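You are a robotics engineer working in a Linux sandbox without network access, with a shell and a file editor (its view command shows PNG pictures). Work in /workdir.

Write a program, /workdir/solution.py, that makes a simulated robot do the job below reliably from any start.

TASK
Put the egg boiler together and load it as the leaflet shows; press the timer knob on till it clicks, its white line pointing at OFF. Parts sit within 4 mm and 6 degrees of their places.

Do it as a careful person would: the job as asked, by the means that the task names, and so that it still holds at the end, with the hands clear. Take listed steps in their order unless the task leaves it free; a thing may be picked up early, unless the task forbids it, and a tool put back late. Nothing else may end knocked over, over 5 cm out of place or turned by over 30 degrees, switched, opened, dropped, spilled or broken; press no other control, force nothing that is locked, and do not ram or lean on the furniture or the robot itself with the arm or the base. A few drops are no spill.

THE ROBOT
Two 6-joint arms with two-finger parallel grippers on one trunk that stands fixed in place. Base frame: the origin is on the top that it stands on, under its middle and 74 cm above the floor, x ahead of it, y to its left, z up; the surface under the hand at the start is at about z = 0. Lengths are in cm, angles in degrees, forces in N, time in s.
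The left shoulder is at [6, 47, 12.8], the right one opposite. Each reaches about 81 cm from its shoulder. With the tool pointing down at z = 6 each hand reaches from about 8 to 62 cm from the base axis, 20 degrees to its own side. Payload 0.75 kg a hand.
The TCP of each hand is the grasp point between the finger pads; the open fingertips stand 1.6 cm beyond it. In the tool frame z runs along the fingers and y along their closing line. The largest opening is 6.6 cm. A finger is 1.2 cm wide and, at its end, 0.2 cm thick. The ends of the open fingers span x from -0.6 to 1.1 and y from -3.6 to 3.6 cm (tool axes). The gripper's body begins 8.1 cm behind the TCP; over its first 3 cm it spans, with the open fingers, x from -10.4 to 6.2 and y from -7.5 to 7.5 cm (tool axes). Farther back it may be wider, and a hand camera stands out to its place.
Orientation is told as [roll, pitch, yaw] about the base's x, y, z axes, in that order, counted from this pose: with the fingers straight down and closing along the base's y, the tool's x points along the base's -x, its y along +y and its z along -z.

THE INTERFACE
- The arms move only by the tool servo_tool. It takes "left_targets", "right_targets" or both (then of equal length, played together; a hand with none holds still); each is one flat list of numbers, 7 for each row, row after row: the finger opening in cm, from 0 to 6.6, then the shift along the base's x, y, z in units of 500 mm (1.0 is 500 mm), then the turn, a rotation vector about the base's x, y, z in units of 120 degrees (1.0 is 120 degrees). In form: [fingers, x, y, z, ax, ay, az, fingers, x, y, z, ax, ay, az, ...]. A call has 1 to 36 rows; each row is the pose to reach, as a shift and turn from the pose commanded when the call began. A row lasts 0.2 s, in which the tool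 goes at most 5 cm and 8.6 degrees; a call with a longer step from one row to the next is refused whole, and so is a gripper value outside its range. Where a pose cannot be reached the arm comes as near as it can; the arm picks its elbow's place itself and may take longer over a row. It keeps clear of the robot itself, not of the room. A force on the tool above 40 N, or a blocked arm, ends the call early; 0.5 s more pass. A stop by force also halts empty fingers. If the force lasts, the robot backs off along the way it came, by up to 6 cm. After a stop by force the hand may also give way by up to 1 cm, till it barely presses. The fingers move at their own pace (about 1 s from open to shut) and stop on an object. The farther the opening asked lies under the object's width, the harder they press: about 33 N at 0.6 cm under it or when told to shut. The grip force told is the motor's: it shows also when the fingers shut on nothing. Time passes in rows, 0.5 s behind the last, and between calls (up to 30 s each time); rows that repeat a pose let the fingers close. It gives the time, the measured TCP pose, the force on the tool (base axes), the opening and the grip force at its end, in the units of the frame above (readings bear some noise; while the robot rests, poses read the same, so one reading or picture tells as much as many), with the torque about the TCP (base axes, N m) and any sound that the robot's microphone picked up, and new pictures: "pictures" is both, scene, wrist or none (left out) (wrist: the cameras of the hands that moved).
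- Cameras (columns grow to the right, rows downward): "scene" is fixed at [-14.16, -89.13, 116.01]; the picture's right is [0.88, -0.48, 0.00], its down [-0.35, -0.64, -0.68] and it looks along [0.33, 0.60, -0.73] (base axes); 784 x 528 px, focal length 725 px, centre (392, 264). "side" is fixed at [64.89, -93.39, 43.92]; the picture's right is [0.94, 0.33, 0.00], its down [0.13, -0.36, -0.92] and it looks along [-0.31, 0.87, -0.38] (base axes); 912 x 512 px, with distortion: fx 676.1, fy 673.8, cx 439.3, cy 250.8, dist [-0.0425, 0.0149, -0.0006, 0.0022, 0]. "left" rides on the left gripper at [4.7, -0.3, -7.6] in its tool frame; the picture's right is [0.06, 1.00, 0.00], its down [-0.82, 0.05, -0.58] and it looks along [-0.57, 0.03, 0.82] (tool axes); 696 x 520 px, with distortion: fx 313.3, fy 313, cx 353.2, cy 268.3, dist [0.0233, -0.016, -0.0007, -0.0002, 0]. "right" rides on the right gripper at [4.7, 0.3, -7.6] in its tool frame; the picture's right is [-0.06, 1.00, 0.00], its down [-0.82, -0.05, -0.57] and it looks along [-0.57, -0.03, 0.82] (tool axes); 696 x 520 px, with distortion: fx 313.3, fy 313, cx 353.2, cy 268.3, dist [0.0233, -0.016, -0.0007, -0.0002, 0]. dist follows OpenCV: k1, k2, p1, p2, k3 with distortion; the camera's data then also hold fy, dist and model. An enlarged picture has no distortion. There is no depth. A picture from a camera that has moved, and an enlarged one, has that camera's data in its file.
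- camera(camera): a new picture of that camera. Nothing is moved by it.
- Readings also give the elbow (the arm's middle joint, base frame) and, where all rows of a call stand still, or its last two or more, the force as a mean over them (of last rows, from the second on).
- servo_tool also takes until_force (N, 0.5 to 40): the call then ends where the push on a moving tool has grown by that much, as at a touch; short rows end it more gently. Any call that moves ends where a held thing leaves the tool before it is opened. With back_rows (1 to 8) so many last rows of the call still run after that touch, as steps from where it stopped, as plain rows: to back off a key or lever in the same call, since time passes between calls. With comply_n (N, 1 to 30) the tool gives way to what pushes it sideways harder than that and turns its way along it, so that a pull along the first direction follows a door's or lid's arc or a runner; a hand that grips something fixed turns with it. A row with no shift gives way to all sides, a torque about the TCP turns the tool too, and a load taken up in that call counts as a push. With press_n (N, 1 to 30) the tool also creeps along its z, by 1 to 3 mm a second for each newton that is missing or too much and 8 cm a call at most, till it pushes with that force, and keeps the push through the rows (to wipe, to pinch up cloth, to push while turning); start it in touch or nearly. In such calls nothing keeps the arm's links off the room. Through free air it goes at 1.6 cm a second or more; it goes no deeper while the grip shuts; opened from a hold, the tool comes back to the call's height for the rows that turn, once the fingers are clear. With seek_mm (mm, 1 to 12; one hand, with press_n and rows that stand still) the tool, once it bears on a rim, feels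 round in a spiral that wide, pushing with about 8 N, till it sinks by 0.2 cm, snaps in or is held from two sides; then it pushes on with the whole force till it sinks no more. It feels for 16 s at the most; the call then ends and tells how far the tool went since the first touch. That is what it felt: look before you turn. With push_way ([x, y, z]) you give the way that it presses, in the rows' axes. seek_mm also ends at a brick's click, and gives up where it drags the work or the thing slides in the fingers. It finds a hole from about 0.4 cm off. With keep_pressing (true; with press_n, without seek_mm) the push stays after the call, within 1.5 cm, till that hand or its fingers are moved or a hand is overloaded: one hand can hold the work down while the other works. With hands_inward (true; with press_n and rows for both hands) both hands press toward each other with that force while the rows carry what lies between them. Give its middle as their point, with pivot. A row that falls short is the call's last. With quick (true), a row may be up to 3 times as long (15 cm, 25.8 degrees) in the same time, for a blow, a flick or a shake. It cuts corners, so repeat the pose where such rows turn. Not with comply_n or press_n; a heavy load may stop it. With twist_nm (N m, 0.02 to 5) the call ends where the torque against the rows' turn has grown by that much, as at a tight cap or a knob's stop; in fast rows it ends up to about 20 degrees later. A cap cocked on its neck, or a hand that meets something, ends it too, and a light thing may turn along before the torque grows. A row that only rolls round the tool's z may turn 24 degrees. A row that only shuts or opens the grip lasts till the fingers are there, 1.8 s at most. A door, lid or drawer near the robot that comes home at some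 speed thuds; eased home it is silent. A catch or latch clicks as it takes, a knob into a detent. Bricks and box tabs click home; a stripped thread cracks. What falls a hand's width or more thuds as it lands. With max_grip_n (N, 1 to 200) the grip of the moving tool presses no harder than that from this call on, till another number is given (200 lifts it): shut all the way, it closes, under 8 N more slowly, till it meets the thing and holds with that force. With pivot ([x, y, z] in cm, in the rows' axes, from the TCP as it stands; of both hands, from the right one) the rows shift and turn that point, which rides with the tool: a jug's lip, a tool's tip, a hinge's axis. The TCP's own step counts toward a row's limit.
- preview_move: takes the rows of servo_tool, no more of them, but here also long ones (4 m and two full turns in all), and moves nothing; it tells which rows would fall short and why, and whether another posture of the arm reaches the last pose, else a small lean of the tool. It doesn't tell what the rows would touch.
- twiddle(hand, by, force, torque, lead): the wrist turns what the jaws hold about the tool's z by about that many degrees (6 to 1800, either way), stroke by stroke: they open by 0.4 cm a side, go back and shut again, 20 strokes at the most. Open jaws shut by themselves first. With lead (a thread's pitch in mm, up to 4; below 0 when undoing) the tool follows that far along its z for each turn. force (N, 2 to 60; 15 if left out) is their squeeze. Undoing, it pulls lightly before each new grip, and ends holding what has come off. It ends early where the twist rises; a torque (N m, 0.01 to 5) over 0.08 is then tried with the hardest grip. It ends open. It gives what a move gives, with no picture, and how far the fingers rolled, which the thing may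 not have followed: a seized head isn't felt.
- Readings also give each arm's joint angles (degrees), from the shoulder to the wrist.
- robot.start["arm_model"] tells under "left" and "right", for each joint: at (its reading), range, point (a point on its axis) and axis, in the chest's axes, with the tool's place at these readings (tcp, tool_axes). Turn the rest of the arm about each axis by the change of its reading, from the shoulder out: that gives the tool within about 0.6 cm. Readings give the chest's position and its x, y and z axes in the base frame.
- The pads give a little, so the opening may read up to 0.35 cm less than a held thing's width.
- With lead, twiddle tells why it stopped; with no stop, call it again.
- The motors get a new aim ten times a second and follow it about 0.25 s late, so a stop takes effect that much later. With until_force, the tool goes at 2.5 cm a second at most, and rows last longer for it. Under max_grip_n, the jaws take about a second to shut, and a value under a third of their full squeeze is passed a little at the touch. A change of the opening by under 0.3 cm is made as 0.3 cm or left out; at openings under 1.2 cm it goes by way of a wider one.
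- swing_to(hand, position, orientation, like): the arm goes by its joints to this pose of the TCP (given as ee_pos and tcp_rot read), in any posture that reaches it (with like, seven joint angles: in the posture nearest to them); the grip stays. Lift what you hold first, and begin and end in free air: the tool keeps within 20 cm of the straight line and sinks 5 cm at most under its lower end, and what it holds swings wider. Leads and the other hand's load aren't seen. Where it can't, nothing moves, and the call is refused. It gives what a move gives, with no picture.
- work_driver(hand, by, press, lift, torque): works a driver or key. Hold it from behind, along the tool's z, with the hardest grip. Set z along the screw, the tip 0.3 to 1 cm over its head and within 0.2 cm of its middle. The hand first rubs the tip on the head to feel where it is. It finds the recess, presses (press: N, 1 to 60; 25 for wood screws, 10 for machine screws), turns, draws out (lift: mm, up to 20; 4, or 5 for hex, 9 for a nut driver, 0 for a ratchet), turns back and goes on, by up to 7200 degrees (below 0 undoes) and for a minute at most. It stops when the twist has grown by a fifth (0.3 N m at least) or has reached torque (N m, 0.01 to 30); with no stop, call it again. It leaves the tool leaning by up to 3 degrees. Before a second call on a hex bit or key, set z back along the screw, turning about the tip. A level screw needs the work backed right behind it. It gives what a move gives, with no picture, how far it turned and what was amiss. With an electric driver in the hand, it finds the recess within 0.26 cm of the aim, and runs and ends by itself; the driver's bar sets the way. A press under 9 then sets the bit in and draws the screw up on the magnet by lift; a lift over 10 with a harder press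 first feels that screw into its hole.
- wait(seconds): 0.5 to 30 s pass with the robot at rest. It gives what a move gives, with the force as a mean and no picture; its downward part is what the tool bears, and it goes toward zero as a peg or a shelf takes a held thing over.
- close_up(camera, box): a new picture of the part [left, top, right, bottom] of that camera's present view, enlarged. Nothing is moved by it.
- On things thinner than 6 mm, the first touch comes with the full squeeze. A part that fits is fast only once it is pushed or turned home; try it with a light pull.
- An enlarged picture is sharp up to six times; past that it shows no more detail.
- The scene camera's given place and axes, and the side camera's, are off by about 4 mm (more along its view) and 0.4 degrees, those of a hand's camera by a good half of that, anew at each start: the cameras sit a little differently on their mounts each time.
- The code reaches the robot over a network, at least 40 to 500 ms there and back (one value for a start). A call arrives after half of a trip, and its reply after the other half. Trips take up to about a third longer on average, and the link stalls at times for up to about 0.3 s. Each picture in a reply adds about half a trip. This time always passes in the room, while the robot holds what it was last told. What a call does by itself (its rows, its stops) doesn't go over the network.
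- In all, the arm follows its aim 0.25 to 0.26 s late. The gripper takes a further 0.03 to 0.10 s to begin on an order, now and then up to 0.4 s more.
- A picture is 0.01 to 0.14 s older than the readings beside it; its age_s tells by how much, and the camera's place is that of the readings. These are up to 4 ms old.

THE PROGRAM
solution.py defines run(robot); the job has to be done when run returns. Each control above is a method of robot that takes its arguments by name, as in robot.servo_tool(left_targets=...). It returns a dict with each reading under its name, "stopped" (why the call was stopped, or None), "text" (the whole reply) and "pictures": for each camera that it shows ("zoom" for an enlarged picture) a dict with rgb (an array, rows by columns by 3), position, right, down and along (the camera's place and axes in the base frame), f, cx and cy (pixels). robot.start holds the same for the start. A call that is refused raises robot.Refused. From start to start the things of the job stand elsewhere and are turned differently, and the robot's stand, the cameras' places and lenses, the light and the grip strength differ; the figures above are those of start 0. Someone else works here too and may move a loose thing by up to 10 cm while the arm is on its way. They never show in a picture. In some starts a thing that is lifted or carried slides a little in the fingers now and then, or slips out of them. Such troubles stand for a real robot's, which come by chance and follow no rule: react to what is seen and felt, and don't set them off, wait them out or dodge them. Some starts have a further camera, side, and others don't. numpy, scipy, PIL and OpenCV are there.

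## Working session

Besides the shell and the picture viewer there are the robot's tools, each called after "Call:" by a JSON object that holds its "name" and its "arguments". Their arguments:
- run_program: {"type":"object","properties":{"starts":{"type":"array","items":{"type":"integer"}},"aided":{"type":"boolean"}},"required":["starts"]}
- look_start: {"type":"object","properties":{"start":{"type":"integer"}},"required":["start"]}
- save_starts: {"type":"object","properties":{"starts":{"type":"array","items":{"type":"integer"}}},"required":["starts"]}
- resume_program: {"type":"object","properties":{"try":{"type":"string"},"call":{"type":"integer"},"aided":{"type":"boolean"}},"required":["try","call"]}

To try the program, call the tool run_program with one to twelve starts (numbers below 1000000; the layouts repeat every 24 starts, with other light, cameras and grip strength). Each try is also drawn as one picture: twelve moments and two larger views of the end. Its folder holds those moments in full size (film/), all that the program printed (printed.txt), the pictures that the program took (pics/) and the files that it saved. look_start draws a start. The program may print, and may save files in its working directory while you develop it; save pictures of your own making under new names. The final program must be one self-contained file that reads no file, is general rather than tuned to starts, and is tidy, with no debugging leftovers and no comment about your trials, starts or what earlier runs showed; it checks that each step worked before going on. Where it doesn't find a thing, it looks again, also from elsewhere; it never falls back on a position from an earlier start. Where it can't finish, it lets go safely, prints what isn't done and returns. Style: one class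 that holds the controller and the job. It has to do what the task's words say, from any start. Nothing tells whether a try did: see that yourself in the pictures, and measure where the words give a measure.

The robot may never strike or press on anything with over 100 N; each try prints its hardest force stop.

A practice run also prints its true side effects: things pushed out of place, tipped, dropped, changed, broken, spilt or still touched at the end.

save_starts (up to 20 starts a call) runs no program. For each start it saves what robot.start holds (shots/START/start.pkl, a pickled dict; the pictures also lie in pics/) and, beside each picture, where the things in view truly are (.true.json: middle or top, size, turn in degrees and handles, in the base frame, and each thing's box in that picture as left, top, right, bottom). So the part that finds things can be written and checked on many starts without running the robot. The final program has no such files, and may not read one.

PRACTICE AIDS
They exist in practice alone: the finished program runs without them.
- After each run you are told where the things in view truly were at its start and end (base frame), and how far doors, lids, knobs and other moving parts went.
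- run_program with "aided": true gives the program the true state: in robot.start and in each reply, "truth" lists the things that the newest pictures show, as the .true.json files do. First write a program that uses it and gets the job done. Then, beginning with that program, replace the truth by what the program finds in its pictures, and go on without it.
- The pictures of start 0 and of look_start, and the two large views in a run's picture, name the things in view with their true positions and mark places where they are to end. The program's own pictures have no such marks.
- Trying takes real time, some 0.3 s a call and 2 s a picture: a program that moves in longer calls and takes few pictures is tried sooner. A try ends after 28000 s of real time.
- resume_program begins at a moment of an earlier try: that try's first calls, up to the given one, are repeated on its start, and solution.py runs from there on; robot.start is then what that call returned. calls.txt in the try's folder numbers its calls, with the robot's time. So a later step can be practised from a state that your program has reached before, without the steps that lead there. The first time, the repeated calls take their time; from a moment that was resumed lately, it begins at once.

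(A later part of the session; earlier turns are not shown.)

```bash
cd /workdir; ls; wc -l core.py dev.py; sed -n 1,420p core.py
```

```text
__pycache__
a.py
core.py
core_v1.py
core_v2.py
core_v3.py
core_v4.py
core_v5.py
dev.py
dg.py
e2.py
e3.py
ed.py
eggfit.py
eggs.pkl
err.pkl
exp1.py
fr.py
fr2.py
m1.py
m2.py
m3.py
m4.py
m5.py
m6.py
m7.py
mont.py
ov.py
p_.py
pics
rep.py
replay.py
res2.py
resid.py
runs
shots
solution.py
start0
summ.py
t1.py
t2.py
t3.py
t4.py
t5.py
truth.py
v0.py
v1.py
view
x1.py
 1269 core.py
  127 dev.py
 1396 total
"""Assemble and load the egg boiler as its leaflet shows.

Every part has a model of its shape. Its outline is fitted to the cameras' pictures in one Kalman
filter that also learns the arms' joint offsets and the cameras' mounts. Grasps are chosen by reach
and clearance, and each part is looked at again once it has been let go.
Lengths are in cm and angles in radians unless they are written with DEG.
"""
import heapq
from collections import namedtuple
from functools import lru_cache, partial

import cv2
import numpy as np
from scipy.spatial import ConvexHull
from scipy.spatial.transform import Rotation

DEG = np.pi / 180
HANDS = ("left", "right")


# ---------------------------------------------------------------- rigid motions (4 x 4, stackable)

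def rigid(shift=(0, 0, 0), turn=(0, 0, 0)):
    shift, turn = np.broadcast_arrays(np.asarray(shift, float), np.asarray(turn, float))
    T = np.zeros(shift.shape[:-1] + (4, 4))
    T[..., :3, :3] = Rotation.from_rotvec(turn.reshape(-1, 3).copy()).as_matrix().reshape(T[..., :3, :3].shape)
    T[..., :3, 3], T[..., 3, 3] = shift, 1
    return T


def about(axis, angle):
    return rigid(turn=np.multiply.outer(angle, np.eye(3)[axis]))


def along(axis, length):
    return rigid(np.multiply.outer(length, np.eye(3)[axis]))


def turn_of(T):
    return Rotation.from_matrix(T[..., :3, :3].reshape(-1, 3, 3)).as_rotvec().reshape(T.shape[:-2] + (3,))


def moved(T, points):
    return points @ T[..., :3, :3].swapaxes(-1, -2) + T[..., None, :3, 3]


def lean_of(T):
    return np.arctan2(norm(T[..., :2, 2]), T[..., 2, 2])


def adjoint(T):
    """Turns a twist (turn, shift) in the frame T into one in T's parent."""
    R = T[:3, :3]
    return np.block([[R, 0 * R], [np.cross(T[:3, 3], R.T).T, R]])


def norm(vectors):
    return np.linalg.norm(vectors, axis=-1)


def unit(vectors):
    return vectors / (norm(vectors)[..., None] + 1e-12)


inv = np.linalg.inv


# ---------------------------------------------------------------- shapes

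# Weights on the log of (red, green, blue, the least of them, the most) that rise where a picture
# passes onto a thing of that colour.
COLOURS = {"red": (1, -1, 0, 0, 0), "yellow": (.5, .5, -1, 0, 0), "white": (.3, -.6, .3, 1, -.55),
           "black": (-.4, -.35, -.25, 0, 0), "steel": (-.1, -.5, 1, 0, 0), "haze": (0, 0, 1, 0, 0)}
WEIGHTS = np.array(list(COLOURS.values()))
CELL = 0.025


def channels(rgb):
    return np.log(np.dstack([rgb, rgb.min(-1), rgb.max(-1)]) + 12)


def band(r0, r1, z0, z1):
    return [(r0, z0), (r1, z0), (r1, z1), (r0, z1)]


def solid(profile, colour=None, at=(0, 0), half=(0, 0), kind="opaque", lowest=-9, key=False):
    """An (r, z) profile swept round a point, or round a rectangle with the half sides `half`.

    It holds a distance table and samples of its edges with the normals of the faces that meet there.
    kind is opaque, clear, hole (cuts the solids before it) or mark (an outline without a body).
    Edges under `lowest` are left out. A key solid is one that shows how its part is turned.
    """
    profile, at, half = np.array(profile, float), np.array(at, float), np.array(half, float)
    count = 96 if profile[:, 0].max() > 3 else 48
    angle = np.arange(count + 1) * 2 * np.pi / count
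    facet = np.c_[np.cos(angle), np.sin(angle)]
    out = unit(facet[1:] + facet[:-1])
    core = at + np.sign(out) * half
    rim, rim_out = core, out
    if half.any():
        for side in facet[:-1:count // 4].round():
            across = np.array([-side[1], side[0]])
            offsets = np.linspace(-1, 1, 30)[:, None] * across * half
            rim, rim_out = np.r_[rim, at + side * half + offsets], np.r_[rim_out, side + 0 * offsets]
    step = np.roll(profile, -1, 0) - profile
    normal = unit(np.c_[step[:, 1], -step[:, 0]])

    def swept(rz, directions, origin=0):
        return np.c_[origin + rz[0] * directions, np.full(len(directions), rz[1])]

    edges = []
    for i, corner in enumerate(profile):
        if corner[0] > 0 and (kind != "hole" or corner[0] == profile[:, 0].min()):
            edges.append((swept(corner, rim_out, rim), swept(normal[i - 1], rim_out), swept(normal[i], rim_out)))
        if normal[i, 0] > 0.05 and kind != "hole":
            pieces = int(norm(step[i]) / 0.25) + 1
            edges += [(swept(corner + (k + 0.5) / pieces * step[i], out, core), swept(normal[i], facet[:-1]),
                       swept(normal[i], facet[1:])) for k in range(pieces)]
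    edges = np.concatenate(edges, axis=1)
    low = np.array([-3, profile[:, 1].min() - 3])
    filled = np.zeros(((profile.max(0) + 3 - low) / CELL).astype(int)[::-1], np.uint8)
    for mirror in (1, -1):
        cv2.fillPoly(filled, [((profile * (mirror, 1) - low) / CELL).round().astype(np.int32)], 1)
    table = CELL * (cv2.distanceTransform(1 - filled, cv2.DIST_L2, 0) - cv2.distanceTransform(filled, cv2.DIST_L2, 0))
    colour = list(COLOURS).index(colour) if colour else -1
    return {"colour": colour, "kind": kind, "key": key, "at": at, "half": half, "low": low, "table": table,
            "bore": profile[:, 0].min(), "edges": edges[:, edges[0, :, 2] > lowest]}


def distance(body, points):
    """From points to a solid, negative inside; a hole has its bore for an inside. True up to 3 cm."""
    r = norm(np.maximum(np.abs(points[..., :2] - body["at"]) - body["half"], 0))
    if body["kind"] == "hole":
        return r - body["bore"]
    rows, columns = body["table"].shape
    return body["table"][np.clip((points[..., 2] - body["low"][1]) / CELL + 0.5, 0, rows - 1).astype(int),
                         np.minimum((r - body["low"][0]) / CELL + 0.5, columns - 1).astype(int)]


def shape(solids, circles, turns=1, **more):
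    """A part: its solids, the (radius, height, colour, sign) circles by which it is first spotted,
    and how many of its turns about z look alike (0: all of them)."""
    points = np.concatenate([s["edges"][0] for s in solids])
    hull = points[ConvexHull(points).vertices]
    hull = hull[np.unique((hull / 0.8).round(), axis=0, return_index=True)[1]]
    middle = (points.min(0) + points.max(0)) / 2
    return {"solids": solids, "circles": circles, "turns": turns, "hull": hull, "middle": middle,
            "radius": norm(points - middle).max(), **more}


def holes(places, bore, colour):
    return [solid(band(bore, bore + 1, 0, .4), colour, place, kind="hole", key=True) for place in places]


def post(top, colour=None):
    return solid([(0, .4), (.5, .4), (.5, top - 1.3), (.8, top - 1.3), (.8, top), (0, top)], colour)


EGG_HOLES = [(3.1, 3.1), (3.1, -3.1), (-3.1, -3.1), (-3.1, 3.1)]
CUP_HOLES = [(0, 4.1), (0, -4.1)]
EGG = [(2.15 * np.sin(a) * (1 + .11 * np.cos(a)), -2.85 * np.cos(a)) for a in np.linspace(0, np.pi, 33)]
# Directions spread evenly over the sphere, among which an egg's axis is sought.
AXES = np.array([(np.sqrt(1 - z * z) * np.cos(2.39996 * i), np.sqrt(1 - z * z) * np.sin(2.39996 * i), z)
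                 for i, z in enumerate(np.linspace(-1, 1, 4000))])

# Origins lie under the middle of each part, an egg's at its middle. The base's x points at OFF.
SHAPES = {
    "base": shape([
        solid([(6.67, 6.2), (8.35, 6.2), (8.35, 7), (7.65, 7), (7.65, 7.8), (7.45, 7.8), (7.45, 7), (6.67, 7)], "black"),
        solid(band(4.78, 5.25, 4, 4.37), "black"),
        solid([(0, 0), (8.28, 0), (8.28, 6.1), (6.9, 6.1), (6.9, 3.95), (0, 3.95)]),
        solid(band(0, 1.8, 0, 3.1), "black", (9.5, 0), (2.15, 1.65), lowest=.2, key=True)],
        [(8.35, 6.6, "black", 1), (6.67, 6.4, "black", -1), (4.78, 3.4, "black", -1)]),
    "knob": shape([solid(band(0, 1.4, 0, 1.8), "red", lowest=.3),
                   solid(band(0, .02, 1.8, 1.82), "white", (.66, 0), (.68, .11), "mark", key=True)],
                  [(1.4, 1.1, "red", 1)]),
    "dish": shape([solid(band(0, 4.6, 1.56, 1.6), "steel", kind="mark"),
                   solid([(0, 0), (4.6, 0), (4.6, 1.5), (4.5, 1.5), (4.5, .1), (0, .1)])], [(4.6, 1.6, "steel", 1)], 0),
    "egg rack": shape([solid(band(0, 7.27, 0, .4), "red"), *holes(EGG_HOLES, 1.74, "red"), post(5.2, "red")],
                      [(7.2, .3, "red", 1)], 4),
    "egg": shape([solid(EGG, "white")], [(2.3, 2.4, "white", 1)], 0),
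    "ring": shape([solid([(7.9, 0), (8.15, 0), (8.15, 6), (7.65, 6), (7.65, 6.8), (7.45, 6.8), (7.45, 6), (6.7, 6),
                          (6.7, 5.7), (7.9, 5.7)], "haze", kind="clear")],
                  [(6.7, 5.8, "haze", -1), (8.15, 5.8, "haze", 1)], 0),
    "cup rack": shape([solid(band(0, 7.24, 0, .4), "white"), *holes(CUP_HOLES, 2.34, "white"), post(4.6)],
                      [(7.2, .3, "white", 1)], 2),
    "cup": shape([solid(band(0, 2.8, 1.3, 2.8), "yellow"),
                  solid([(0, 0), (1.5, 0), (2.1, .6), (2.1, 1.3), (0, 1.3)], "yellow", lowest=9e-1)],
                 [(2.8, 2.1, "yellow", 1)], 0),
    "lid": shape([solid([(0, 0), (8.15, 0), (8.15, 2.6), (7, 4.6), (3.8, 6.1), (0, 6.12)], "haze", kind="clear"),
                  solid([(0, 6.12), (.9, 6.12), (.9, 7.15), (1.5, 7.15), (1.5, 8.32), (0, 8.4)], "black")],
                 [(1.5, 7.7, "black", 1), (8.15, 1.5, "haze", 1)], 0),
}
PARTS = ["base", "knob", "dish", "egg rack", "egg 1", "egg 2", "egg 3", "egg 4", "ring", "cup rack",
         "cup 1", "cup 2", "lid"]
BOARD = 0.8
SWELL = 0.5


Setback = RuntimeError


def kind_of(name):
    return name.rstrip(" 1234")


def other_of(hand):
    return HANDS[hand == "left"]


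# The gripper in its tool frame, as convex blocks; the fingers' y counts from their pads.
FINGER = [[(x, y, 1.6) for x in (-.08, .9) for y in (0, .17)]
          + [(-2, .5, -3), (2.4, .5, -3), (-1.9, 2.8, -3), (1.9, 2.8, -3)],
          [(x, y, z) for x, z in ((-2, -3), (2.3, -2.6), (3.1, -3.3), (3.1, -4.6), (-2.6, -4.3), (-2, -7.5), (2, -7.5))
           for y in (.5, 2.9)]]
BODY = [[(x, y, z) for x in xs for y in (-wide, wide) for z in zs] for xs, wide, zs in (
    ((-2.3, 2.3), 7.5, (-7.2, -10.2)), ((2.3, 6.2), 1.2, (-6.6, -8.9)), ((-10.8, -3), 2.8, (-9.2, -14)),
    ((-3.5, 3.2), 3.2, (-10, -22)))]


def gripper_blocks(opening):
    return [(np.array(block) + (0, opening / 2, 0)) * (1, side, 1) for block in FINGER for side in (1, -1)] + [
        np.array(block, float) for block in BODY]


@lru_cache
def gripper_cloud(opening):
    """Points on the gripper's edges; the two fingertips come first."""
    lines = [np.linspace(block[a], block[b], int(norm(block[a] - block[b]) / (.5 if i < 2 else 1.3)) + 2)
             for i, block in enumerate(gripper_blocks(opening))
             for a, b in {tuple(sorted(face[[k, k - 1]])) for face in ConvexHull(block).simplices for k in range(3)}]
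    return np.unique(np.concatenate(lines).round(1), axis=0)


# How each kind is gripped: at (r, z), with the fingertips `reach` beyond that; the width there, the
# openings to come and to go with, the squeeze (N), the most that the tool may lean (degrees), and
# the heights over its seat from which the part comes down and at which it enters.
Grip = namedtuple("Grip", "r z reach width come go force lean above enters")
GRIPS = {
    "knob": Grip(0, 1.2, .5, 2.8, 4, 3.5, 200, 45, 3, 1.3),
    "dish": Grip(4.55, 1.35, .35, .1, 2.5, .6, 200, 20, 5, .9),
    "egg rack": Grip(0, 4.55, .5, 1.6, 6.6, 4, 200, 45, 3.5, 1.3),
    "egg": Grip(0, -.3, .8, 4.3, 6.5, 5.4, 10, 55, 4, .9),
    "ring": Grip(7.42, 5.85, .8, 1.45, 4, 2.8, 200, 35, 7, 1.3),
    "cup rack": Grip(0, 3.95, .5, 1.6, 6.6, 4, 200, 50, 3.5, 1.3),
    "cup": Grip(0, 2.15, .4, 5.6, 6.6, 6.6, 12, 45, 3.5, 1.4),
    "lid": Grip(0, 7.75, .5, 3, 6.6, 5, 200, 55, 6, 1.3),
}

# What each kind rests on in the end, and where.
SEATS = {"knob": ("base", [(10.87, 0, 3.05)]), "dish": ("base", [(0, 0, 4)]), "egg rack": ("base", [(0, 0, 7)]),
         "egg": ("egg rack", [(*hole, 2.2) for hole in EGG_HOLES]), "ring": ("base", [(0, 0, 7)]),
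         "cup rack": ("ring", [(0, 0, 6)]), "cup": ("cup rack", [(*hole, -.9) for hole in CUP_HOLES]),
         "lid": ("ring", [(0, 0, 6)])}


class EggBoilerJob:
    """The controller of both arms and the job that they do."""

    def __init__(self, robot):
        self.robot = robot
        model = robot.start["arm_model"]
        self.shoulder = {h: np.add(model[h]["point"][1], robot.start["chest position"]) for h in HANDS}
        joints = np.array([model["left"]["point"][j] for j in (1, 3, 5)] + [model["left"]["tcp"]])
        self.links = norm(np.diff(joints, axis=0))
        self.limits = DEG * np.array([(-170, 170), (-90, 78), (20, 163), (-168, 168), (16, 121), (-168, 168)])
        self.play = DEG * np.array([.3, .7, .4, .15, .12, .35])
        self.slack = {h: np.zeros(6) for h in HANDS}
        self.opening = {h: 6.6 for h in HANDS}
        self.begun, self.done, self.gaps, self.surveys, self.tried = set(), set(), {}, 0, []
        self.clicked, self.hand, self.source = False, "left", None
        self.reading = robot.start
        self.joints = {h: self.read_joints(h) for h in HANDS}
        self.lens = {name: robot.start["pictures"][name] for name in HANDS + ("scene",)}

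        # The filter: six errors (turn, shift) for each frame, and for each arm's joint offsets.
        frames = list(HANDS) + [c + " camera" for c in self.lens] + PARTS
        self.slot = {n: slice(6 * i, 6 * i + 6) for i, n in enumerate(frames + [h + " joints" for h in HANDS])}
        self.cov = np.eye(6 * len(self.slot))
        self.offset = {h: np.zeros(6) for h in HANDS}
        self.parent, self.local, self.votes = {}, {}, {}
        for hand in HANDS:
            self.put(hand, rigid(), None, .2 * DEG, .1)
            self.cov[self.slot[hand + " joints"], self.slot[hand + " joints"]] = np.diag(
                (DEG * np.array([2, 1, 1.2, 3.5, 2, 3.5])) ** 2)
        for name, lens in self.lens.items():
            T = rigid(lens["position"])
            T[:3, :3] = np.transpose([lens["right"], lens["down"], lens["along"]])
            self.put(name + " camera", rigid(T[:3, 3], turn_of(T)), name if name in HANDS else None, .4 * DEG, .4)

    # ------------------------------------------------------------ kinematics

    def chain(self, hand, q):
        """The frames of the six joints and of the tool, for angles (heading, upper arm's lean, elbow,
        forearm's roll, wrist's bend, tool's roll)."""
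        upper, fore, tool = self.links
        frames = [rigid(self.shoulder[hand])]
        for i, (axis, length) in enumerate(((2, 0), (1, upper), (1, 0), (2, fore), (1, 0), (2, tool))):
            frames.append(frames[-1] @ about(axis, q[..., i]) @ along(2, length))
        return frames

    def angles(self, hand, T, least=0):
        """Joint angles for tool poses, with the wrist bent forward and the elbow up and bent by `least` or more."""
        upper, fore, tool = self.links
        wrist = T[..., :3, 3] - tool * T[..., :3, 2] - self.shoulder[hand]
        span = norm(wrist)
        heading = np.arctan2(wrist[..., 1], wrist[..., 0])
        elbow = np.arccos(np.clip((span ** 2 - upper ** 2 - fore ** 2) / (2 * upper * fore), -1, np.cos(least)))
        lean = np.arccos(wrist[..., 2] / span) - np.arctan2(fore * np.sin(elbow), upper + fore * np.cos(elbow))
        R = inv(about(2, heading) @ about(1, lean + elbow)) @ T
        return np.stack([heading, lean, elbow, np.arctan2(R[..., 1, 2], R[..., 0, 2]),
                         np.arccos(np.clip(R[..., 2, 2], -1, 1)), np.arctan2(R[..., 2, 1], -R[..., 2, 0])], -1)

    def read_joints(self, hand):
        turn = Rotation.from_euler("xyz", self.reading[hand + "_tcp_rot"], degrees=True).as_rotvec()
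        return self.angles(hand, rigid(self.reading[hand + "_ee_pos"], turn) @ about(1, np.pi))

    def solve(self, hand, T):
        """The joint readings at which the tool truly stands at T. The elbow never straightens, or it might flip."""
        return self.angles(hand, T @ inv(self.local[hand]), 14 * DEG) - self.offset[hand]

    def strain(self, hand, T, roughly=False):
        """How awkward poses are for the arm; infinite where it cannot take them. Those that it needs to
        take only roughly may lie beyond its reach."""
        q = self.solve(hand, T)
        room = np.minimum(q - self.limits[:, 0], self.limits[:, 1] - q)
        cost = (np.maximum(1 - room / (DEG * np.array([20, 10, 22, 20, 15, 20])), 0) ** 2).sum(-1)
        allowed = (room > 0) | roughly & (np.arange(6) == 2) & (q < np.pi / 2)
        return np.where(allowed.all(-1), cost + .05 * (q[..., [3, 5]] ** 2).sum(-1), np.inf)

    # ------------------------------------------------------------ the filter

    def pose(self, name):
        if name in HANDS:
            return self.chain(name, self.joints[name] + self.offset[name])[-1] @ self.local[name]
        return self.pose(self.parent[name]) @ self.local[name] if self.parent[name] else self.local[name]

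    def twists(self, name):
        """How each of the filter's errors moves that frame."""
        S = self.twists(self.parent[name]) if self.parent[name] else np.zeros((6, len(self.cov)))
        S[:, self.slot[name]] = adjoint(self.pose(name))
        if name in HANDS:
            frames = self.chain(name, self.joints[name] + self.offset[name])
            S[:, self.slot[name + " joints"]] = np.transpose(
                [adjoint(T)[:, axis] for T, axis in zip(frames, (2, 1, 1, 2, 1, 2))])
        return S

    def put(self, name, T, parent, turn, shift, pivot=(0, 0, 0)):
        """Set a frame anew, unsure by `turn` about `pivot` and by `shift`, in its own axes."""
        self.parent[name], self.local[name] = parent, inv(self.pose(parent)) @ T if parent else T
        self.cov[self.slot[name]] = self.cov[:, self.slot[name]] = 0
        self.loosen(name, turn, shift, pivot)

    def loosen(self, name, turn, shift, pivot=(0, 0, 0)):
        spread = adjoint(rigid(pivot)) * np.r_[np.broadcast_to(turn, 3), np.broadcast_to(shift, 3)]
        self.cov[self.slot[name], self.slot[name]] += spread @ spread.T

    def nudge(self, change):
        for name, T in self.local.items():
            self.local[name] = T @ rigid(change[self.slot[name]][3:], change[self.slot[name]][:3])
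        for hand in HANDS:
            self.offset[hand] = self.offset[hand] + change[self.slot[hand + " joints"]]

    def snapshot(self):
        return tuple(part.copy() for part in (self.parent, self.local, self.offset, self.votes, self.cov))

    def restore(self, state):
        self.parent, self.local, self.offset, self.votes, self.cov = (part.copy() for part in state)

    def known(self):
        """The parts whose poses are known, with those of all that they rest on."""
        names = []
        for name in PARTS:
            if name in self.local and self.parent[name] in (None, *HANDS, *names):
                names.append(name)
        return names

    def forget(self, name):
        self.local.pop(name, None)
        self.votes.pop(name, None)

    def middle(self, name):
        return moved(self.pose(name), SHAPES[kind_of(name)]["middle"][None])[0]

    # ------------------------------------------------------------ seeing

    def project(self, view, points):
        """Pixels and depths of points in the base frame."""
        seen = moved(inv(self.pose(view["frame"])), points)
        depth = np.maximum(seen[..., 2], .1)
        return seen[..., :2] / depth[..., None] * view["f"] + (view["cx"] - .5, view["cy"] - .5), depth

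    def picture(self, camera, points=None, margin=1.5):
        """A picture enlarged round these points, or of the whole view; None if they lie outside it."""
        size = np.array(self.lens[camera]["rgb"].shape[1::-1])
        low, high = np.zeros(2), size
        if points is not None:
            pixels, depth = self.project({**self.lens[camera], "frame": camera + " camera"}, points)
            pad = margin * self.lens[camera]["f"] / depth.mean()
            low, high = np.maximum(pixels.min(0) - pad, 0), np.minimum(pixels.max(0) + pad, size)
            if (high - low < pad).any():
                return None
            half = size / 2 * max(((high - low) / size).max(), 1 / 5)
            centre = np.clip((low + high) / 2, half, size - half)
            low, high = centre - half, centre + half
        shot = self.robot.close_up(camera=camera, box=[int(round(c)) for c in (*low, *high)])["pictures"]["zoom"]
        return {"frame": camera + " camera", "f": shot["f"], "cx": shot["cx"], "cy": shot["cy"], "size": size,
                "image": cv2.GaussianBlur(shot["rgb"].astype(np.float32), (0, 0), 1)}

    @staticmethod
    def sample(image, pixels):
        pixels = pixels.astype(np.float32)
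        return cv2.remap(image, pixels[..., 0], pixels[..., 1], cv2.INTER_LINEAR, borderMode=cv2.BORDER_REPLICATE)

    def in_view(self, view, points):
        """Which points lie in the picture and behind neither gripper."""
        pixels, depth = self.project(view, points)
        free = (pixels > 4).all(-1) & (pixels < view["size"] - 5).all(-1) & (depth > 1)
        for hand in HANDS:
            to_tool = inv(self.pose(hand))
```

```bash
cd /workdir; sed -n 420,850p core.py
```

```text
            to_tool = inv(self.pose(hand))
            eye, ends = (to_tool @ self.pose(view["frame"]))[:3, 3], moved(to_tool, points[free])
            blocks = gripper_blocks(self.reading[hand + "_gripper_width"])
            hidden = np.zeros(len(ends), bool)
            for block in blocks[:4] if view["frame"].startswith(hand) else blocks:
                planes = ConvexHull(block).equations
                gap, rate = .15 - planes[:, 3] - planes[:, :3] @ eye, (ends - eye) @ planes[:, :3].T + 1e-9
                hidden |= (np.where(rate < 0, gap / rate, 0).max(1, initial=0)
                           < np.where(rate > 0, gap / rate, 1).min(1, initial=1))
            free[free] = ~hidden
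        return free

    def outline(self, view, name, T, spacing=5, others=True):
        """The part's outline as it would show at T: its points, their normals and (key flag, colour, 0)."""
        eye = (inv(T) @ self.pose(view["frame"]))[:3, 3]
        found = []
        for body in SHAPES[kind_of(name)]["solids"]:
            if body["colour"] >= 0:
                points, one, two = body["edges"]
                a, b = ((eye - points) * one).sum(1), ((eye - points) * two).sum(1)
                keep = np.nonzero(a * b < 0)[0]
                cells = self.project(view, moved(T, points[keep]))[0] // spacing
                keep = keep[np.unique(cells @ (1e5, 1), return_index=True)[1]]
                normals = unit(np.abs(b[keep, None]) * one[keep] + np.abs(a[keep, None]) * two[keep])
                found.append(np.stack([points[keep], normals, 0 * normals + (body["key"], body["colour"], 0)]))
        edge = np.concatenate(found, axis=1)
        edge = edge[:, self.in_view(view, moved(T, edge[0]))]
        # Drop what a solid hides, a clear one from close by, and what has its own colour for a background.
        start = moved(T, edge[0] + .1 * edge[1])
        ray = unit(self.pose(view["frame"])[:3, 3] - start)
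        keep = np.ones(len(start), bool)
        for other in [name] + [n for n in self.known() if others and n != name]:
            model, to_part = SHAPES[kind_of(other)], inv(T if other == name else self.pose(other))
            origin, way = moved(to_part, start), ray @ to_part[:3, :3].T
            nearest = ((model["middle"] - origin) * way).sum(1)
            near = np.nonzero(keep & (norm(origin + nearest[:, None] * way - model["middle"]) < model["radius"]))[0]
            steps = nearest[near, None] + np.arange(model["radius"], -model["radius"], -.03 * spacing)
            trace = origin[near, None] + steps[..., None] * way[near, None]
            hit = np.zeros(steps.shape, int)
            for body in model["solids"]:
                if body["kind"] != "mark":
                    inside = distance(body, trace) < 0
                    if body["kind"] == "clear" and other != name:
                        inside &= (steps > 0) & (steps < 1.5)
                    hit = np.where(inside, (1 + (edge[2, near, 1:2] == body["colour"])) * (body["kind"] != "hole"), hit)
            first = np.arange(len(near)), (hit > 0).argmax(1)
            keep[near] = (hit[first] == 0) | (hit[first] == 1) & (steps[first] < .3)
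        return edge[:, keep]

    def trace(self, view, T, edge):
        """An outline in the picture: pixels, outward directions, and how a twist moves it outward."""
        points, camera = moved(T, edge[0]), self.pose(view["frame"])
        pixels, depth = self.project(view, points)
        out = unit(edge[1] @ T[:3, :3].T @ camera[:3, :2])
        slope = np.c_[out * view["f"], -(out * (pixels - (view["cx"], view["cy"]))).sum(1)] / depth[:, None]
        slope = slope @ camera[:3, :3].T
        return pixels, out, np.c_[np.cross(points, slope), slope]

    def best_shift(self, view, pixels, out, edge, window):
        """The shift of an outline within the window that best parts its colours, and its score."""
        step = max(1.5, window / 12)
        grid = np.mgrid[-window:window + .1:step, -window:window + .1:step].reshape(2, -1, 1).transpose(1, 2, 0)
        inner, outer = (channels(self.sample(view["image"], pixels + grid + side * (step + 1) * out)) for side in (-1, 1))
        score = np.clip(((inner - outer) * WEIGHTS[edge[2, :, 1].astype(int)]).sum(2), -.1, .25).mean(1) / .25
        best = (score - .03 * norm(grid[:, 0]) / window).argmax()
        return grid[best, 0], score[best]

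    def edges(self, view, pixels, out, edge, reach):
        """The likeliest edge across each outline point, and its strength from 0 to 1."""
        steps = np.arange(-reach - 2, reach + 2.1, .5)
        line = pixels[:, None] + steps[:, None] * out[:, None]
        rgb = sum(self.sample(view["image"], line + side * out[:, None, ::-1] * (1, -1)) for side in (-2, 0, 2)) / 3
        feature = (channels(rgb) * WEIGHTS[edge[2, :, 1:2].astype(int)]).sum(2)
        drop, change, steps = (feature[:, :-4] - feature[:, 4:]) / 2, norm(rgb[:, :-4] - rgb[:, 4:]), steps[2:-2]
        before, here, after = change[:, :-2], change[:, 1:-1], change[:, 2:]
        drop = np.where((here > before) & (here >= after), np.maximum(drop[:, 1:-1] - .006, 0), 0)
        best = (drop / (drop + .08) * np.exp(-(steps[1:-1] / reach) ** 2)).argmax(1)
        at = np.arange(len(pixels)), best
        fine = np.clip((before[at] - after[at]) / np.minimum(before[at] - 2 * here[at] + after[at], -1e-6), -1, 1)
        return pixels + (steps[best + 1] + fine / 4)[:, None] * out, drop[at] / (drop[at] + .015)

    def fit(self, view, name, keys=True, fixed=None):
        """Update the filter from the part's outline, with or without its key solids, or from a fixed one.
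        Gives the share of it that the picture bears out, or None if too little of it is in view."""
        def outline():
            whole = self.outline(view, name, self.pose(name)) if fixed is None else fixed
            return whole[:, whole[2, :, 0] <= keys]

        edge, change = outline(), np.zeros(len(self.cov))
        if edge.shape[1] < 12:
            return None
        prior = inv(self.cov)
        S = self.twists(name) - self.twists(view["frame"])
        pixels, out, slope = self.trace(view, self.pose(name), edge)
        doubt = np.sqrt(np.einsum("ij,jk,ik->i", slope, S @ self.cov @ S.T, slope)).max()
        scale = view["f"] / self.project(view, moved(self.pose(name), edge[0]))[1].mean()
        shift, _ = self.best_shift(view, pixels, out, edge, min(3 * doubt + 3, 3 * scale))
        noise, swell = np.hypot(.5, .02 * scale), 0
        for turn, reach in enumerate(np.geomspace(np.clip(doubt, 4, max(4, .8 * scale)), 2 + noise, 6)):
            if turn in (2, 4):
                edge = outline()
                if edge.shape[1] < 12:
                    return 0
            pixels, out, _ = self.trace(view, self.pose(name), edge)
            target, strength = self.edges(view, pixels + shift * (turn == 0), out, edge, reach)
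            S = self.twists(name) - self.twists(view["frame"])
            miss = ((pixels + shift * (turn == 0) - target) * out).sum(1) - swell
            for _ in range(3):
                weight = strength / (1 + (miss / max(noise, reach / 3)) ** 2) ** 2 * min(1, 40 / len(miss)) / noise ** 2
                pixels, _, slope = self.trace(view, self.pose(name), edge)
                miss = ((pixels - target) * out).sum(1)
                # Blur swells or shrinks a whole outline by part of a pixel; that is estimated along.
                share = weight / (weight.sum() + 1 / SWELL ** 2)
                weighed = (slope - share @ slope).T * weight
                information = prior + S.T @ (weighed @ slope) @ S
                step = np.linalg.solve(information, -prior @ change - S.T @ (weighed @ miss))
                self.nudge(step)
                change += step
                miss += slope @ (S @ step)
                swell = share @ miss
                miss -= swell
        self.cov = inv(information)
        self.cov = (self.cov + self.cov.T) / 2
        borne, key = strength / (1 + (miss / (2 * noise)) ** 4), edge[2, :, 0] > 0
        if name in self.votes:
            self.vote(view, name, target, out, weight)
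        support = min(borne.mean(), borne[key].mean() + .15) if key.sum() > 8 else borne.mean()
        return support - max(change @ prior @ change - 25, 0) / 100

    def vote(self, view, name, pixels, out, weight):
        """Add up how badly each axis explains an egg's outline. One view leaves two axes open, which
        mirror each other; the sum over several views tells them apart."""
        rays = (pixels - (view["cx"] - .5, view["cy"] - .5)) / view["f"]
        normals = unit(np.c_[out, -(out * rays).sum(1)]) @ self.pose(view["frame"])[:3, :3].T
        cosines = np.linspace(-1, 1, 101)
        extent = (np.c_[np.sqrt(1 - cosines ** 2), cosines] @ np.transpose(EGG)).max(1)
        gaps = np.interp(AXES @ normals.T, cosines, extent)
        gaps -= gaps @ (np.linalg.pinv(normals * np.sqrt(weight)[:, None]) * np.sqrt(weight)).T @ normals.T
        pixel = norm(self.middle(name) - self.pose(view["frame"])[:3, 3]) / view["f"]
        cost = np.log(1 + gaps ** 2 / (.02 ** 2 + pixel ** 2 / 4)) @ weight * 20 / (weight.sum() + 1e-9)
        self.votes[name] = self.votes[name] + cost

    def favoured(self, name):
        """Poses of an egg where it is, with its axes in the order of the votes."""
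        x, y, z = AXES[np.argsort(self.votes[name])[:150]].T
        return rigid(self.pose(name)[:3, 3]) @ about(2, np.arctan2(y, x)) @ about(1, np.arccos(z))

    def point(self, name, T):
        self.put(name, T, self.parent[name], (.08, .08, .01), .7)

    def match(self, view, name, keys=True):
        """Fit the part. An egg is then turned to the axis that its views favour, if that is another."""
        support, votes = self.fit(view, name, keys), self.votes.get(name)
        if support and name in self.votes and votes[AXES @ self.pose(name)[:3, 2] > .98].min() > votes.min() + 1:
            self.point(name, self.favoured(name)[0])
            support, self.votes[name] = self.fit(view, name), votes
        return support

    def unsettle(self, name, shift):
        """Allow for a part's having moved by about `shift`. What stands on the table or has been seen
        to sit right keeps its height, and but for an egg it stays flat."""
        model, egg = SHAPES[kind_of(name)], kind_of(name) == "egg"
        free = self.parent[name] in HANDS or (not self.parent[name] if egg else name in self.begun - self.done)
        self.loosen(name, np.array([free or egg, free or egg, model["turns"] > 0]) * shift / model["radius"],
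                    np.array([1, 1, free or .1 * egg]) * shift, model["middle"])

    def track(self, view, name):
        """Fit a known part: True if it is there or close by, False if not, None if the view cannot tell."""
        before = self.snapshot()
        for shift in (0, .7):
            if shift and name in self.votes:
                self.point(name, self.likeliest(view, name, self.favoured(name)[:150:4], .6)[0])
            self.unsettle(name, shift)
            support = self.match(view, name)
            if support and support > self.enough(name) + .25 * shift - .07:
                return True
            self.restore(before)
            if support is None:
                return None
        return False

    @staticmethod
    def enough(name):
        return {"ring": .3, "lid": .3, "base": .4, "egg": .5}.get(kind_of(name), .5)

    def hull(self, *names):
        return np.concatenate([moved(self.pose(name), SHAPES[kind_of(name)]["hull"]) for name in names])

    def look(self, camera, *names):
        """Take a close picture of these parts and track them; tells of the last one."""
        view = self.picture(camera, self.hull(*names))
        return view and [self.track(view, name) for name in names][-1]

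    def discover(self, view, name):
        """Search a whole picture for the part, and make sure of it in a close one."""
        before = self.snapshot()
        if not self.find(view, name):
            return False
        turned = self.pose(name) @ about(2, np.arange(0, 360, 45) * DEG)
        close = self.picture(view["frame"].split()[0], moved(turned, SHAPES[kind_of(name)]["hull"]).reshape(-1, 3))
        spot = np.r_[self.pose(name)[:2, 3], self.level(name) if self.parent[name] else 0]
        self.restore(before)
        return self.find(close, name, [spot])

    def level(self, name):
        """How much higher the part rests on the boiler than on the table; 0 before its turn has come."""
        return self.places(name)[0][2] - self.lies(name)[0, 2, 3] if name in self.begun else 0

    def spots(self, view, name, level):
        """Free places at this level at which the picture shows the part's circles, the best first."""
        cell = .25
        ground = np.stack(np.meshgrid(np.arange(6, 68, cell), np.arange(-62, 62, cell), [level], indexing="ij"), -1)[:, :, 0]
        score, circles = 0, SHAPES[kind_of(name)]["circles"]
        for radius, height, colour, sign in circles:
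            points = ground + (0, 0, height + BOARD)
            feature = channels(self.sample(view["image"], self.project(view, points)[0])) @ COLOURS[colour]
            slope = np.array(np.gradient(cv2.GaussianBlur(feature, (0, 0), 1.2)))
            free = cv2.resize(self.in_view(view, points[::4, ::4].reshape(-1, 3)).astype(float).reshape(
                points[::4, ::4].shape[:2]), feature.shape[::-1]) > .9
            slope *= free / (np.hypot(*slope) + .02)
            cells = int(radius / cell) + 5
            offsets = np.mgrid[-cells:cells + 1, -cells:cells + 1] * cell
            span = np.hypot(*offsets) + 1e-9
            ring = np.exp(-((span - radius) / .35) ** 2)
            kernels = -sign * offsets / span * ring / ring.sum() / len(circles)
            score = score + sum(cv2.filter2D(s, -1, k, borderType=cv2.BORDER_CONSTANT) for s, k in zip(slope, kernels))
        peaks = (score == cv2.dilate(score, np.ones((11, 11)))) & (score > .15)
        if level:
            peaks &= norm(ground[..., :2] - self.places(name)[0][:2]) < 11
        for other in self.known():
            if self.parent[other] not in HANDS and (kind_of(other) == kind_of(name) or not level):
                peaks &= norm(ground[..., :2] - self.middle(other)[:2]) > .55 * SHAPES[kind_of(other)]["radius"] + 1
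        return list(ground[peaks][np.argsort(-score[peaks])][:4])

    def lies(self, name):
        """The ways in which a loose part may rest, as poses over a point of the table."""
        if kind_of(name) == "egg":
            lying = along(2, 2.3) @ about(2, np.arange(0, 360, 20) * DEG) @ about(1, 90 * DEG)
            return np.concatenate([along(2, [3, 4.2]), lying])
        return along(2, [0 if name == "base" else .7])

    def put_loose(self, name, T, level=0):
        """Enter a part that rests at about T, on the table or, higher up, on the boiler."""
        support = SEATS[kind_of(name)][0] if level else None
        if kind_of(name) == "egg":
            self.put(name, T, support, (.2, .2, .01), 1)
            self.votes[name] = (3. * (np.abs(AXES[:, 2] - .65) < .3) + 5 * (AXES[:, 2] < -.35)) * (not level)
        else:
            tilt, height = {"base": (.1, .03), "ring": (4, .4), "lid": (4, .4)}.get(
                name, (6, .6) if name in self.begun else (.5, .4))
            self.put(name, T, support, (tilt * DEG, tilt * DEG, .15 if SHAPES[kind_of(name)]["turns"] else .01),
                     (2, 2, height))

    def likeliest(self, view, name, poses, slip):
        """These poses of the part, ordered by how well the picture shows it, or else its key solids,
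        within `slip` cm of them."""
        scores, keyed = np.zeros(len(poses)), SHAPES[kind_of(name)]["turns"]
        for i, T in enumerate(poses):
            edge = self.outline(view, name, T, 8, others=False)
            edge = edge[:, edge[2, :, 0] > 0] if keyed else edge
            if edge.shape[1] > 2:
                scale = view["f"] / self.project(view, T[None, :3, 3])[1][0]
                pixels, out, _ = self.trace(view, T, edge)
                scores[i] = self.best_shift(view, pixels, out, edge, max(slip * scale, 1.5))[1]
                scores[i] = (scores[i] - .3) * len(pixels) if keyed else scores[i]
        return poses[np.argsort(-scores)]

    def find(self, view, name, spots=None):
        """Search a picture for a part whose place is not known. All over the picture its round body is
        sought; at given spots its turn is found too."""
        self.forget(name)
        before, best = self.snapshot(), (self.enough(name) + (.1 if kind_of(name) == "egg" else .05), None)
        turns, closely = SHAPES[kind_of(name)]["turns"], spots is not None
        if not closely:
            spots = [spot for level in {0, self.level(name)} for spot in self.spots(view, name, level)]
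        for spot in spots:
            for T in self.likeliest(view, name, rigid(spot) @ self.lies(name), .6)[:2]:
                self.put_loose(name, T, spot[2])
                support = self.match(view, name, keys=False)
                if turns and closely and support:
                    T = self.likeliest(view, name, self.pose(name) @ about(2, np.arange(0, 360 / turns, 3) * DEG), .1)[0]
                    self.restore(before)
                    self.put_loose(name, T, spot[2])
                    support = self.fit(view, name)
                if support and support > best[0] and self.shown(view, name, closely) > .7:
                    best = support, self.snapshot()
                self.restore(before)
        if best[1]:
            self.restore(best[1])
        return bool(best[1])

    def shown(self, view, name, keys=True):
        """The share of the part's solids, of the key ones or of the others, that lies in the picture's free area."""
        groups = [[body["edges"][0, ::5] for body in SHAPES[kind_of(name)]["solids"] if body["key"] == key]
                  for key in {False, keys}]
        return min(self.in_view(view, moved(self.pose(name), np.concatenate(group))).mean() for group in groups if group)

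    def find_fingers(self, hand):
        """Learn from the open fingertips how the camera sits on its hand."""
        eye, pieces = self.local[hand + " camera"][:3, 3], []
        for side in (1, -1):
            corners = np.array([(1.15, .74, .6), (.9, .17, 1.6), (.9, 0, 1.6), (-.08, 0, 1.6), (-.5, .115, .6)])
            corners = (corners + (0, self.reading[hand + "_gripper_width"] / 2, 0)) * (1, side, 1)
            for a, b in zip(corners[[0, 2, 3]], corners[[1, 3, 4]]):
                points = a + np.linspace(.15, .85, 10)[:, None] * (b - a)
                normals = unit(np.cross(b - a, points - eye))
                normals *= np.sign(normals @ (a - corners.mean(0)))[:, None]
                pieces.append([points, normals, 0 * points + (0, list(COLOURS).index("black"), 0)])
        edge = np.concatenate(pieces, axis=1)
        view, before = self.picture(hand, moved(self.pose(hand), edge[0]), .8), self.snapshot()
        if self.fit(view, hand, fixed=edge) < .6:
            self.restore(before)
            return False
        return True

    # ------------------------------------------------------------ moving

    def note(self, reply):
        """Take in a reply's readings. What the arm's model misses fades as the arm moves on."""
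        self.reading = reply
        self.clicked |= any(sound in str(reply.get("heard")) for sound in ("snap", "click"))
        for hand in HANDS:
            q = self.read_joints(hand)
            travel = norm(q - self.joints[hand])
            self.joints[hand] = q
            if travel > .3 * DEG:
                kept = .9 * np.exp(-travel / (60 * DEG))
                self.local[hand] = rigid(kept * self.local[hand][:3, 3], kept * turn_of(self.local[hand]))
                self.cov[self.slot[hand]] *= kept
                self.cov[:, self.slot[hand]] *= kept
                self.loosen(hand, .2 * DEG * np.sqrt(1 - kept ** 2), .1 * np.sqrt(1 - kept ** 2))

    def follow(self, hand, path, rest=1, **options):
        """Drive through joint readings, one a row. Each joint's aim leads it by its play, which makes
        up for friction. Tells whether the arm got through without being stopped."""
        last, slack, aims = self.joints[hand], self.slack[hand], []
        origin = last + slack
        for q in path:
            going = np.abs(q - last) > .04 * DEG
            slack, last = np.where(going, np.sign(q - last) * self.play, slack), np.where(going, q, last)
            aims.append(last + slack)
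        poses = self.chain(hand, np.array([origin] + aims + aims[-1:] * rest))[-1]
        while len(poses) > 1:
            turns = turn_of(poses[1:37] @ inv(poses[0]))
            count = int(np.cumprod(norm(turns) < 150 * DEG).sum())
            rows = np.c_[np.full(count, self.opening[hand]), (poses[1:count + 1, :3, 3] - poses[0, :3, 3]) / 50,
                         turns[:count] / (120 * DEG)]
            self.note(self.robot.servo_tool(**{hand + "_targets": rows.ravel().tolist()}, **options))
            poses = poses[count:]
            if self.reading["stopped"] or norm((self.chain(hand, self.joints[hand])[-1] - poses[0])[:3, 3]) > 4:
                self.slack[hand] = np.zeros(6)
                return False
        self.slack[hand] = np.clip(aims[-1] - self.joints[hand], -self.play, self.play)
        return True

    def paced(self, hand, waypoints, pace):
        """Rows along a line of joint waypoints, at most `pace` cm apart and eased at both ends."""
        line = np.concatenate([np.linspace(a, b, 12, endpoint=False) for a, b in zip(waypoints, waypoints[1:])]
                              + [waypoints[-1:]])
        poses = self.chain(hand, line)[-1]
        length = np.r_[0, np.cumsum(np.maximum.reduce([
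            norm(np.diff(poses[:, :3, 3], axis=0)) / pace, norm(turn_of(poses[1:] @ inv(poses[:-1]))) / (7 * DEG),
            np.abs(np.diff(line, axis=0)).max(1) / (9 * DEG)]) + 1e-9)]
        count = int(length[-1]) + (3 if length[-1] > 1 else 1)
        speed = np.minimum(1, np.minimum(np.arange(1, count + 1), np.arange(count, 0, -1)) / 3 + .1)
        marks = np.cumsum(speed) / speed.sum() * length[-1]
        return np.transpose([np.interp(marks, length, column) for column in line.T])

    def straight(self, hand, start, end):
        """Joint waypoints along a straight line of the tool."""
        share = np.linspace(0, 1, 7)[:, None]
        poses = rigid(turn=share * turn_of(end @ inv(start))) @ start
        poses[:, :3, 3] = start[:3, 3] + share * (end - start)[:3, 3]
        return self.solve(hand, poses)

    def viewpoint(self, hand, target, span, slant=0., swing=0.):
        """The tool pose that shows the target from `span` away in the part of the picture that the
        fingers leave free, as near as may be to this slant from upright and swing from the arm's heading."""
        heading = np.arctan2(*(target - self.shoulder[hand])[1::-1])
        slants, swings = (a.ravel() for a in np.meshgrid(np.arange(0, 76, 5) * DEG, np.arange(-90, 91, 15) * DEG))
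        poses = (rigid(target) @ about(2, heading + swings) @ about(1, np.pi - slants) @ along(2, -span)
                 @ about(1, 15 * DEG) @ rigid(-self.local[hand + " camera"][:3, 3]))
        cost = self.strain(hand, poses) + 3 * np.abs(slants - slant) + np.abs(swings - swing)
        return poses[cost.argmin()]

    def clearance(self, points, ignore=()):
        """The distance from points to the nearest thing that stands on the table, up to 3 cm."""
        x, y, z = np.moveaxis(points, -1, 0)
        gap = np.minimum(3, np.maximum(.8 * (55.5 + .72 * z - x), np.abs(y) - 30))  # the leaflet's room
        gap = np.minimum(gap, np.hypot(x, y) - 7)  # the trunk
        for shoulder in self.shoulder.values():
            span = norm(points[..., :2] - shoulder[:2])
            gap = np.minimum(gap, np.minimum(span - 4.5, np.maximum(span - 6.6, z - 8.2)))
        for name in self.known():
            model = SHAPES[kind_of(name)]
            if name not in ignore and self.parent[name] not in HANDS:
                near = norm(points - self.middle(name)) < model["radius"] + 3
                if near.any():
                    local, own = moved(inv(self.pose(name)), points[near]), 3
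                    for body in model["solids"]:
                        if body["kind"] != "mark":
                            own = (np.maximum(own, -distance(body, local)) if body["kind"] == "hole"
                                   else np.minimum(own, distance(body, local)))
                    gap[near] = np.minimum(gap[near], own)
        return gap

    def room(self, poses, opening, ignore=()):
        """The gripper's clearance at these tool poses. Only its fingertips may come near the boards."""
        cloud = gripper_cloud(opening)
        points = moved(poses, cloud)
        floor = np.interp(cloud[:, 2], (-3, 0, 1.6), (2.4, .3, -.5))
        return np.minimum(self.clearance(points, ignore), points[..., 2] - floor).min(-1)

    def held(self, hand):
        return next((name for name in self.known() if self.parent[name] == hand), None)

    def raised(self, hand, poses, lifts):
        """Joint readings for these poses when lifted, drawn in as far as the arm's reach needs."""
        poses = along(2, lifts) @ poses
        wrist = moved(poses, np.array([[0, 0, -self.links[2]]]))[:, 0] - self.shoulder[hand]
        return np.clip(self.solve(hand, rigid(-wrist * np.maximum(1 - 58 / norm(wrist), 0)[:, None]) @ poses),
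                       *self.limits.T)

    def travel(self, hand, T, pace=4):
        """Go to a pose by the joints, rising on the way as far as is needed to clear everything, also
        what may have been moved unseen."""
        ends, load, best = np.array([self.pose(hand), T]), self.held(hand), (-np.inf, None)
        other = moved(self.pose(other_of(hand)), np.array([(0, 0, -4), (-2, 0, -11), (0, 0, -20)]))
        for lifts in sorted(((a, b) for a in (0, 3, 7, 12, 20) for b in (0, 3, 7, 12, 20)), key=sum):
            waypoints = np.array([self.joints[hand], *self.raised(hand, ends, lifts)[np.array(lifts) > 0], self.solve(hand, T)])
            line = np.r_[waypoints[:1], self.paced(hand, waypoints, 1.5)]
```

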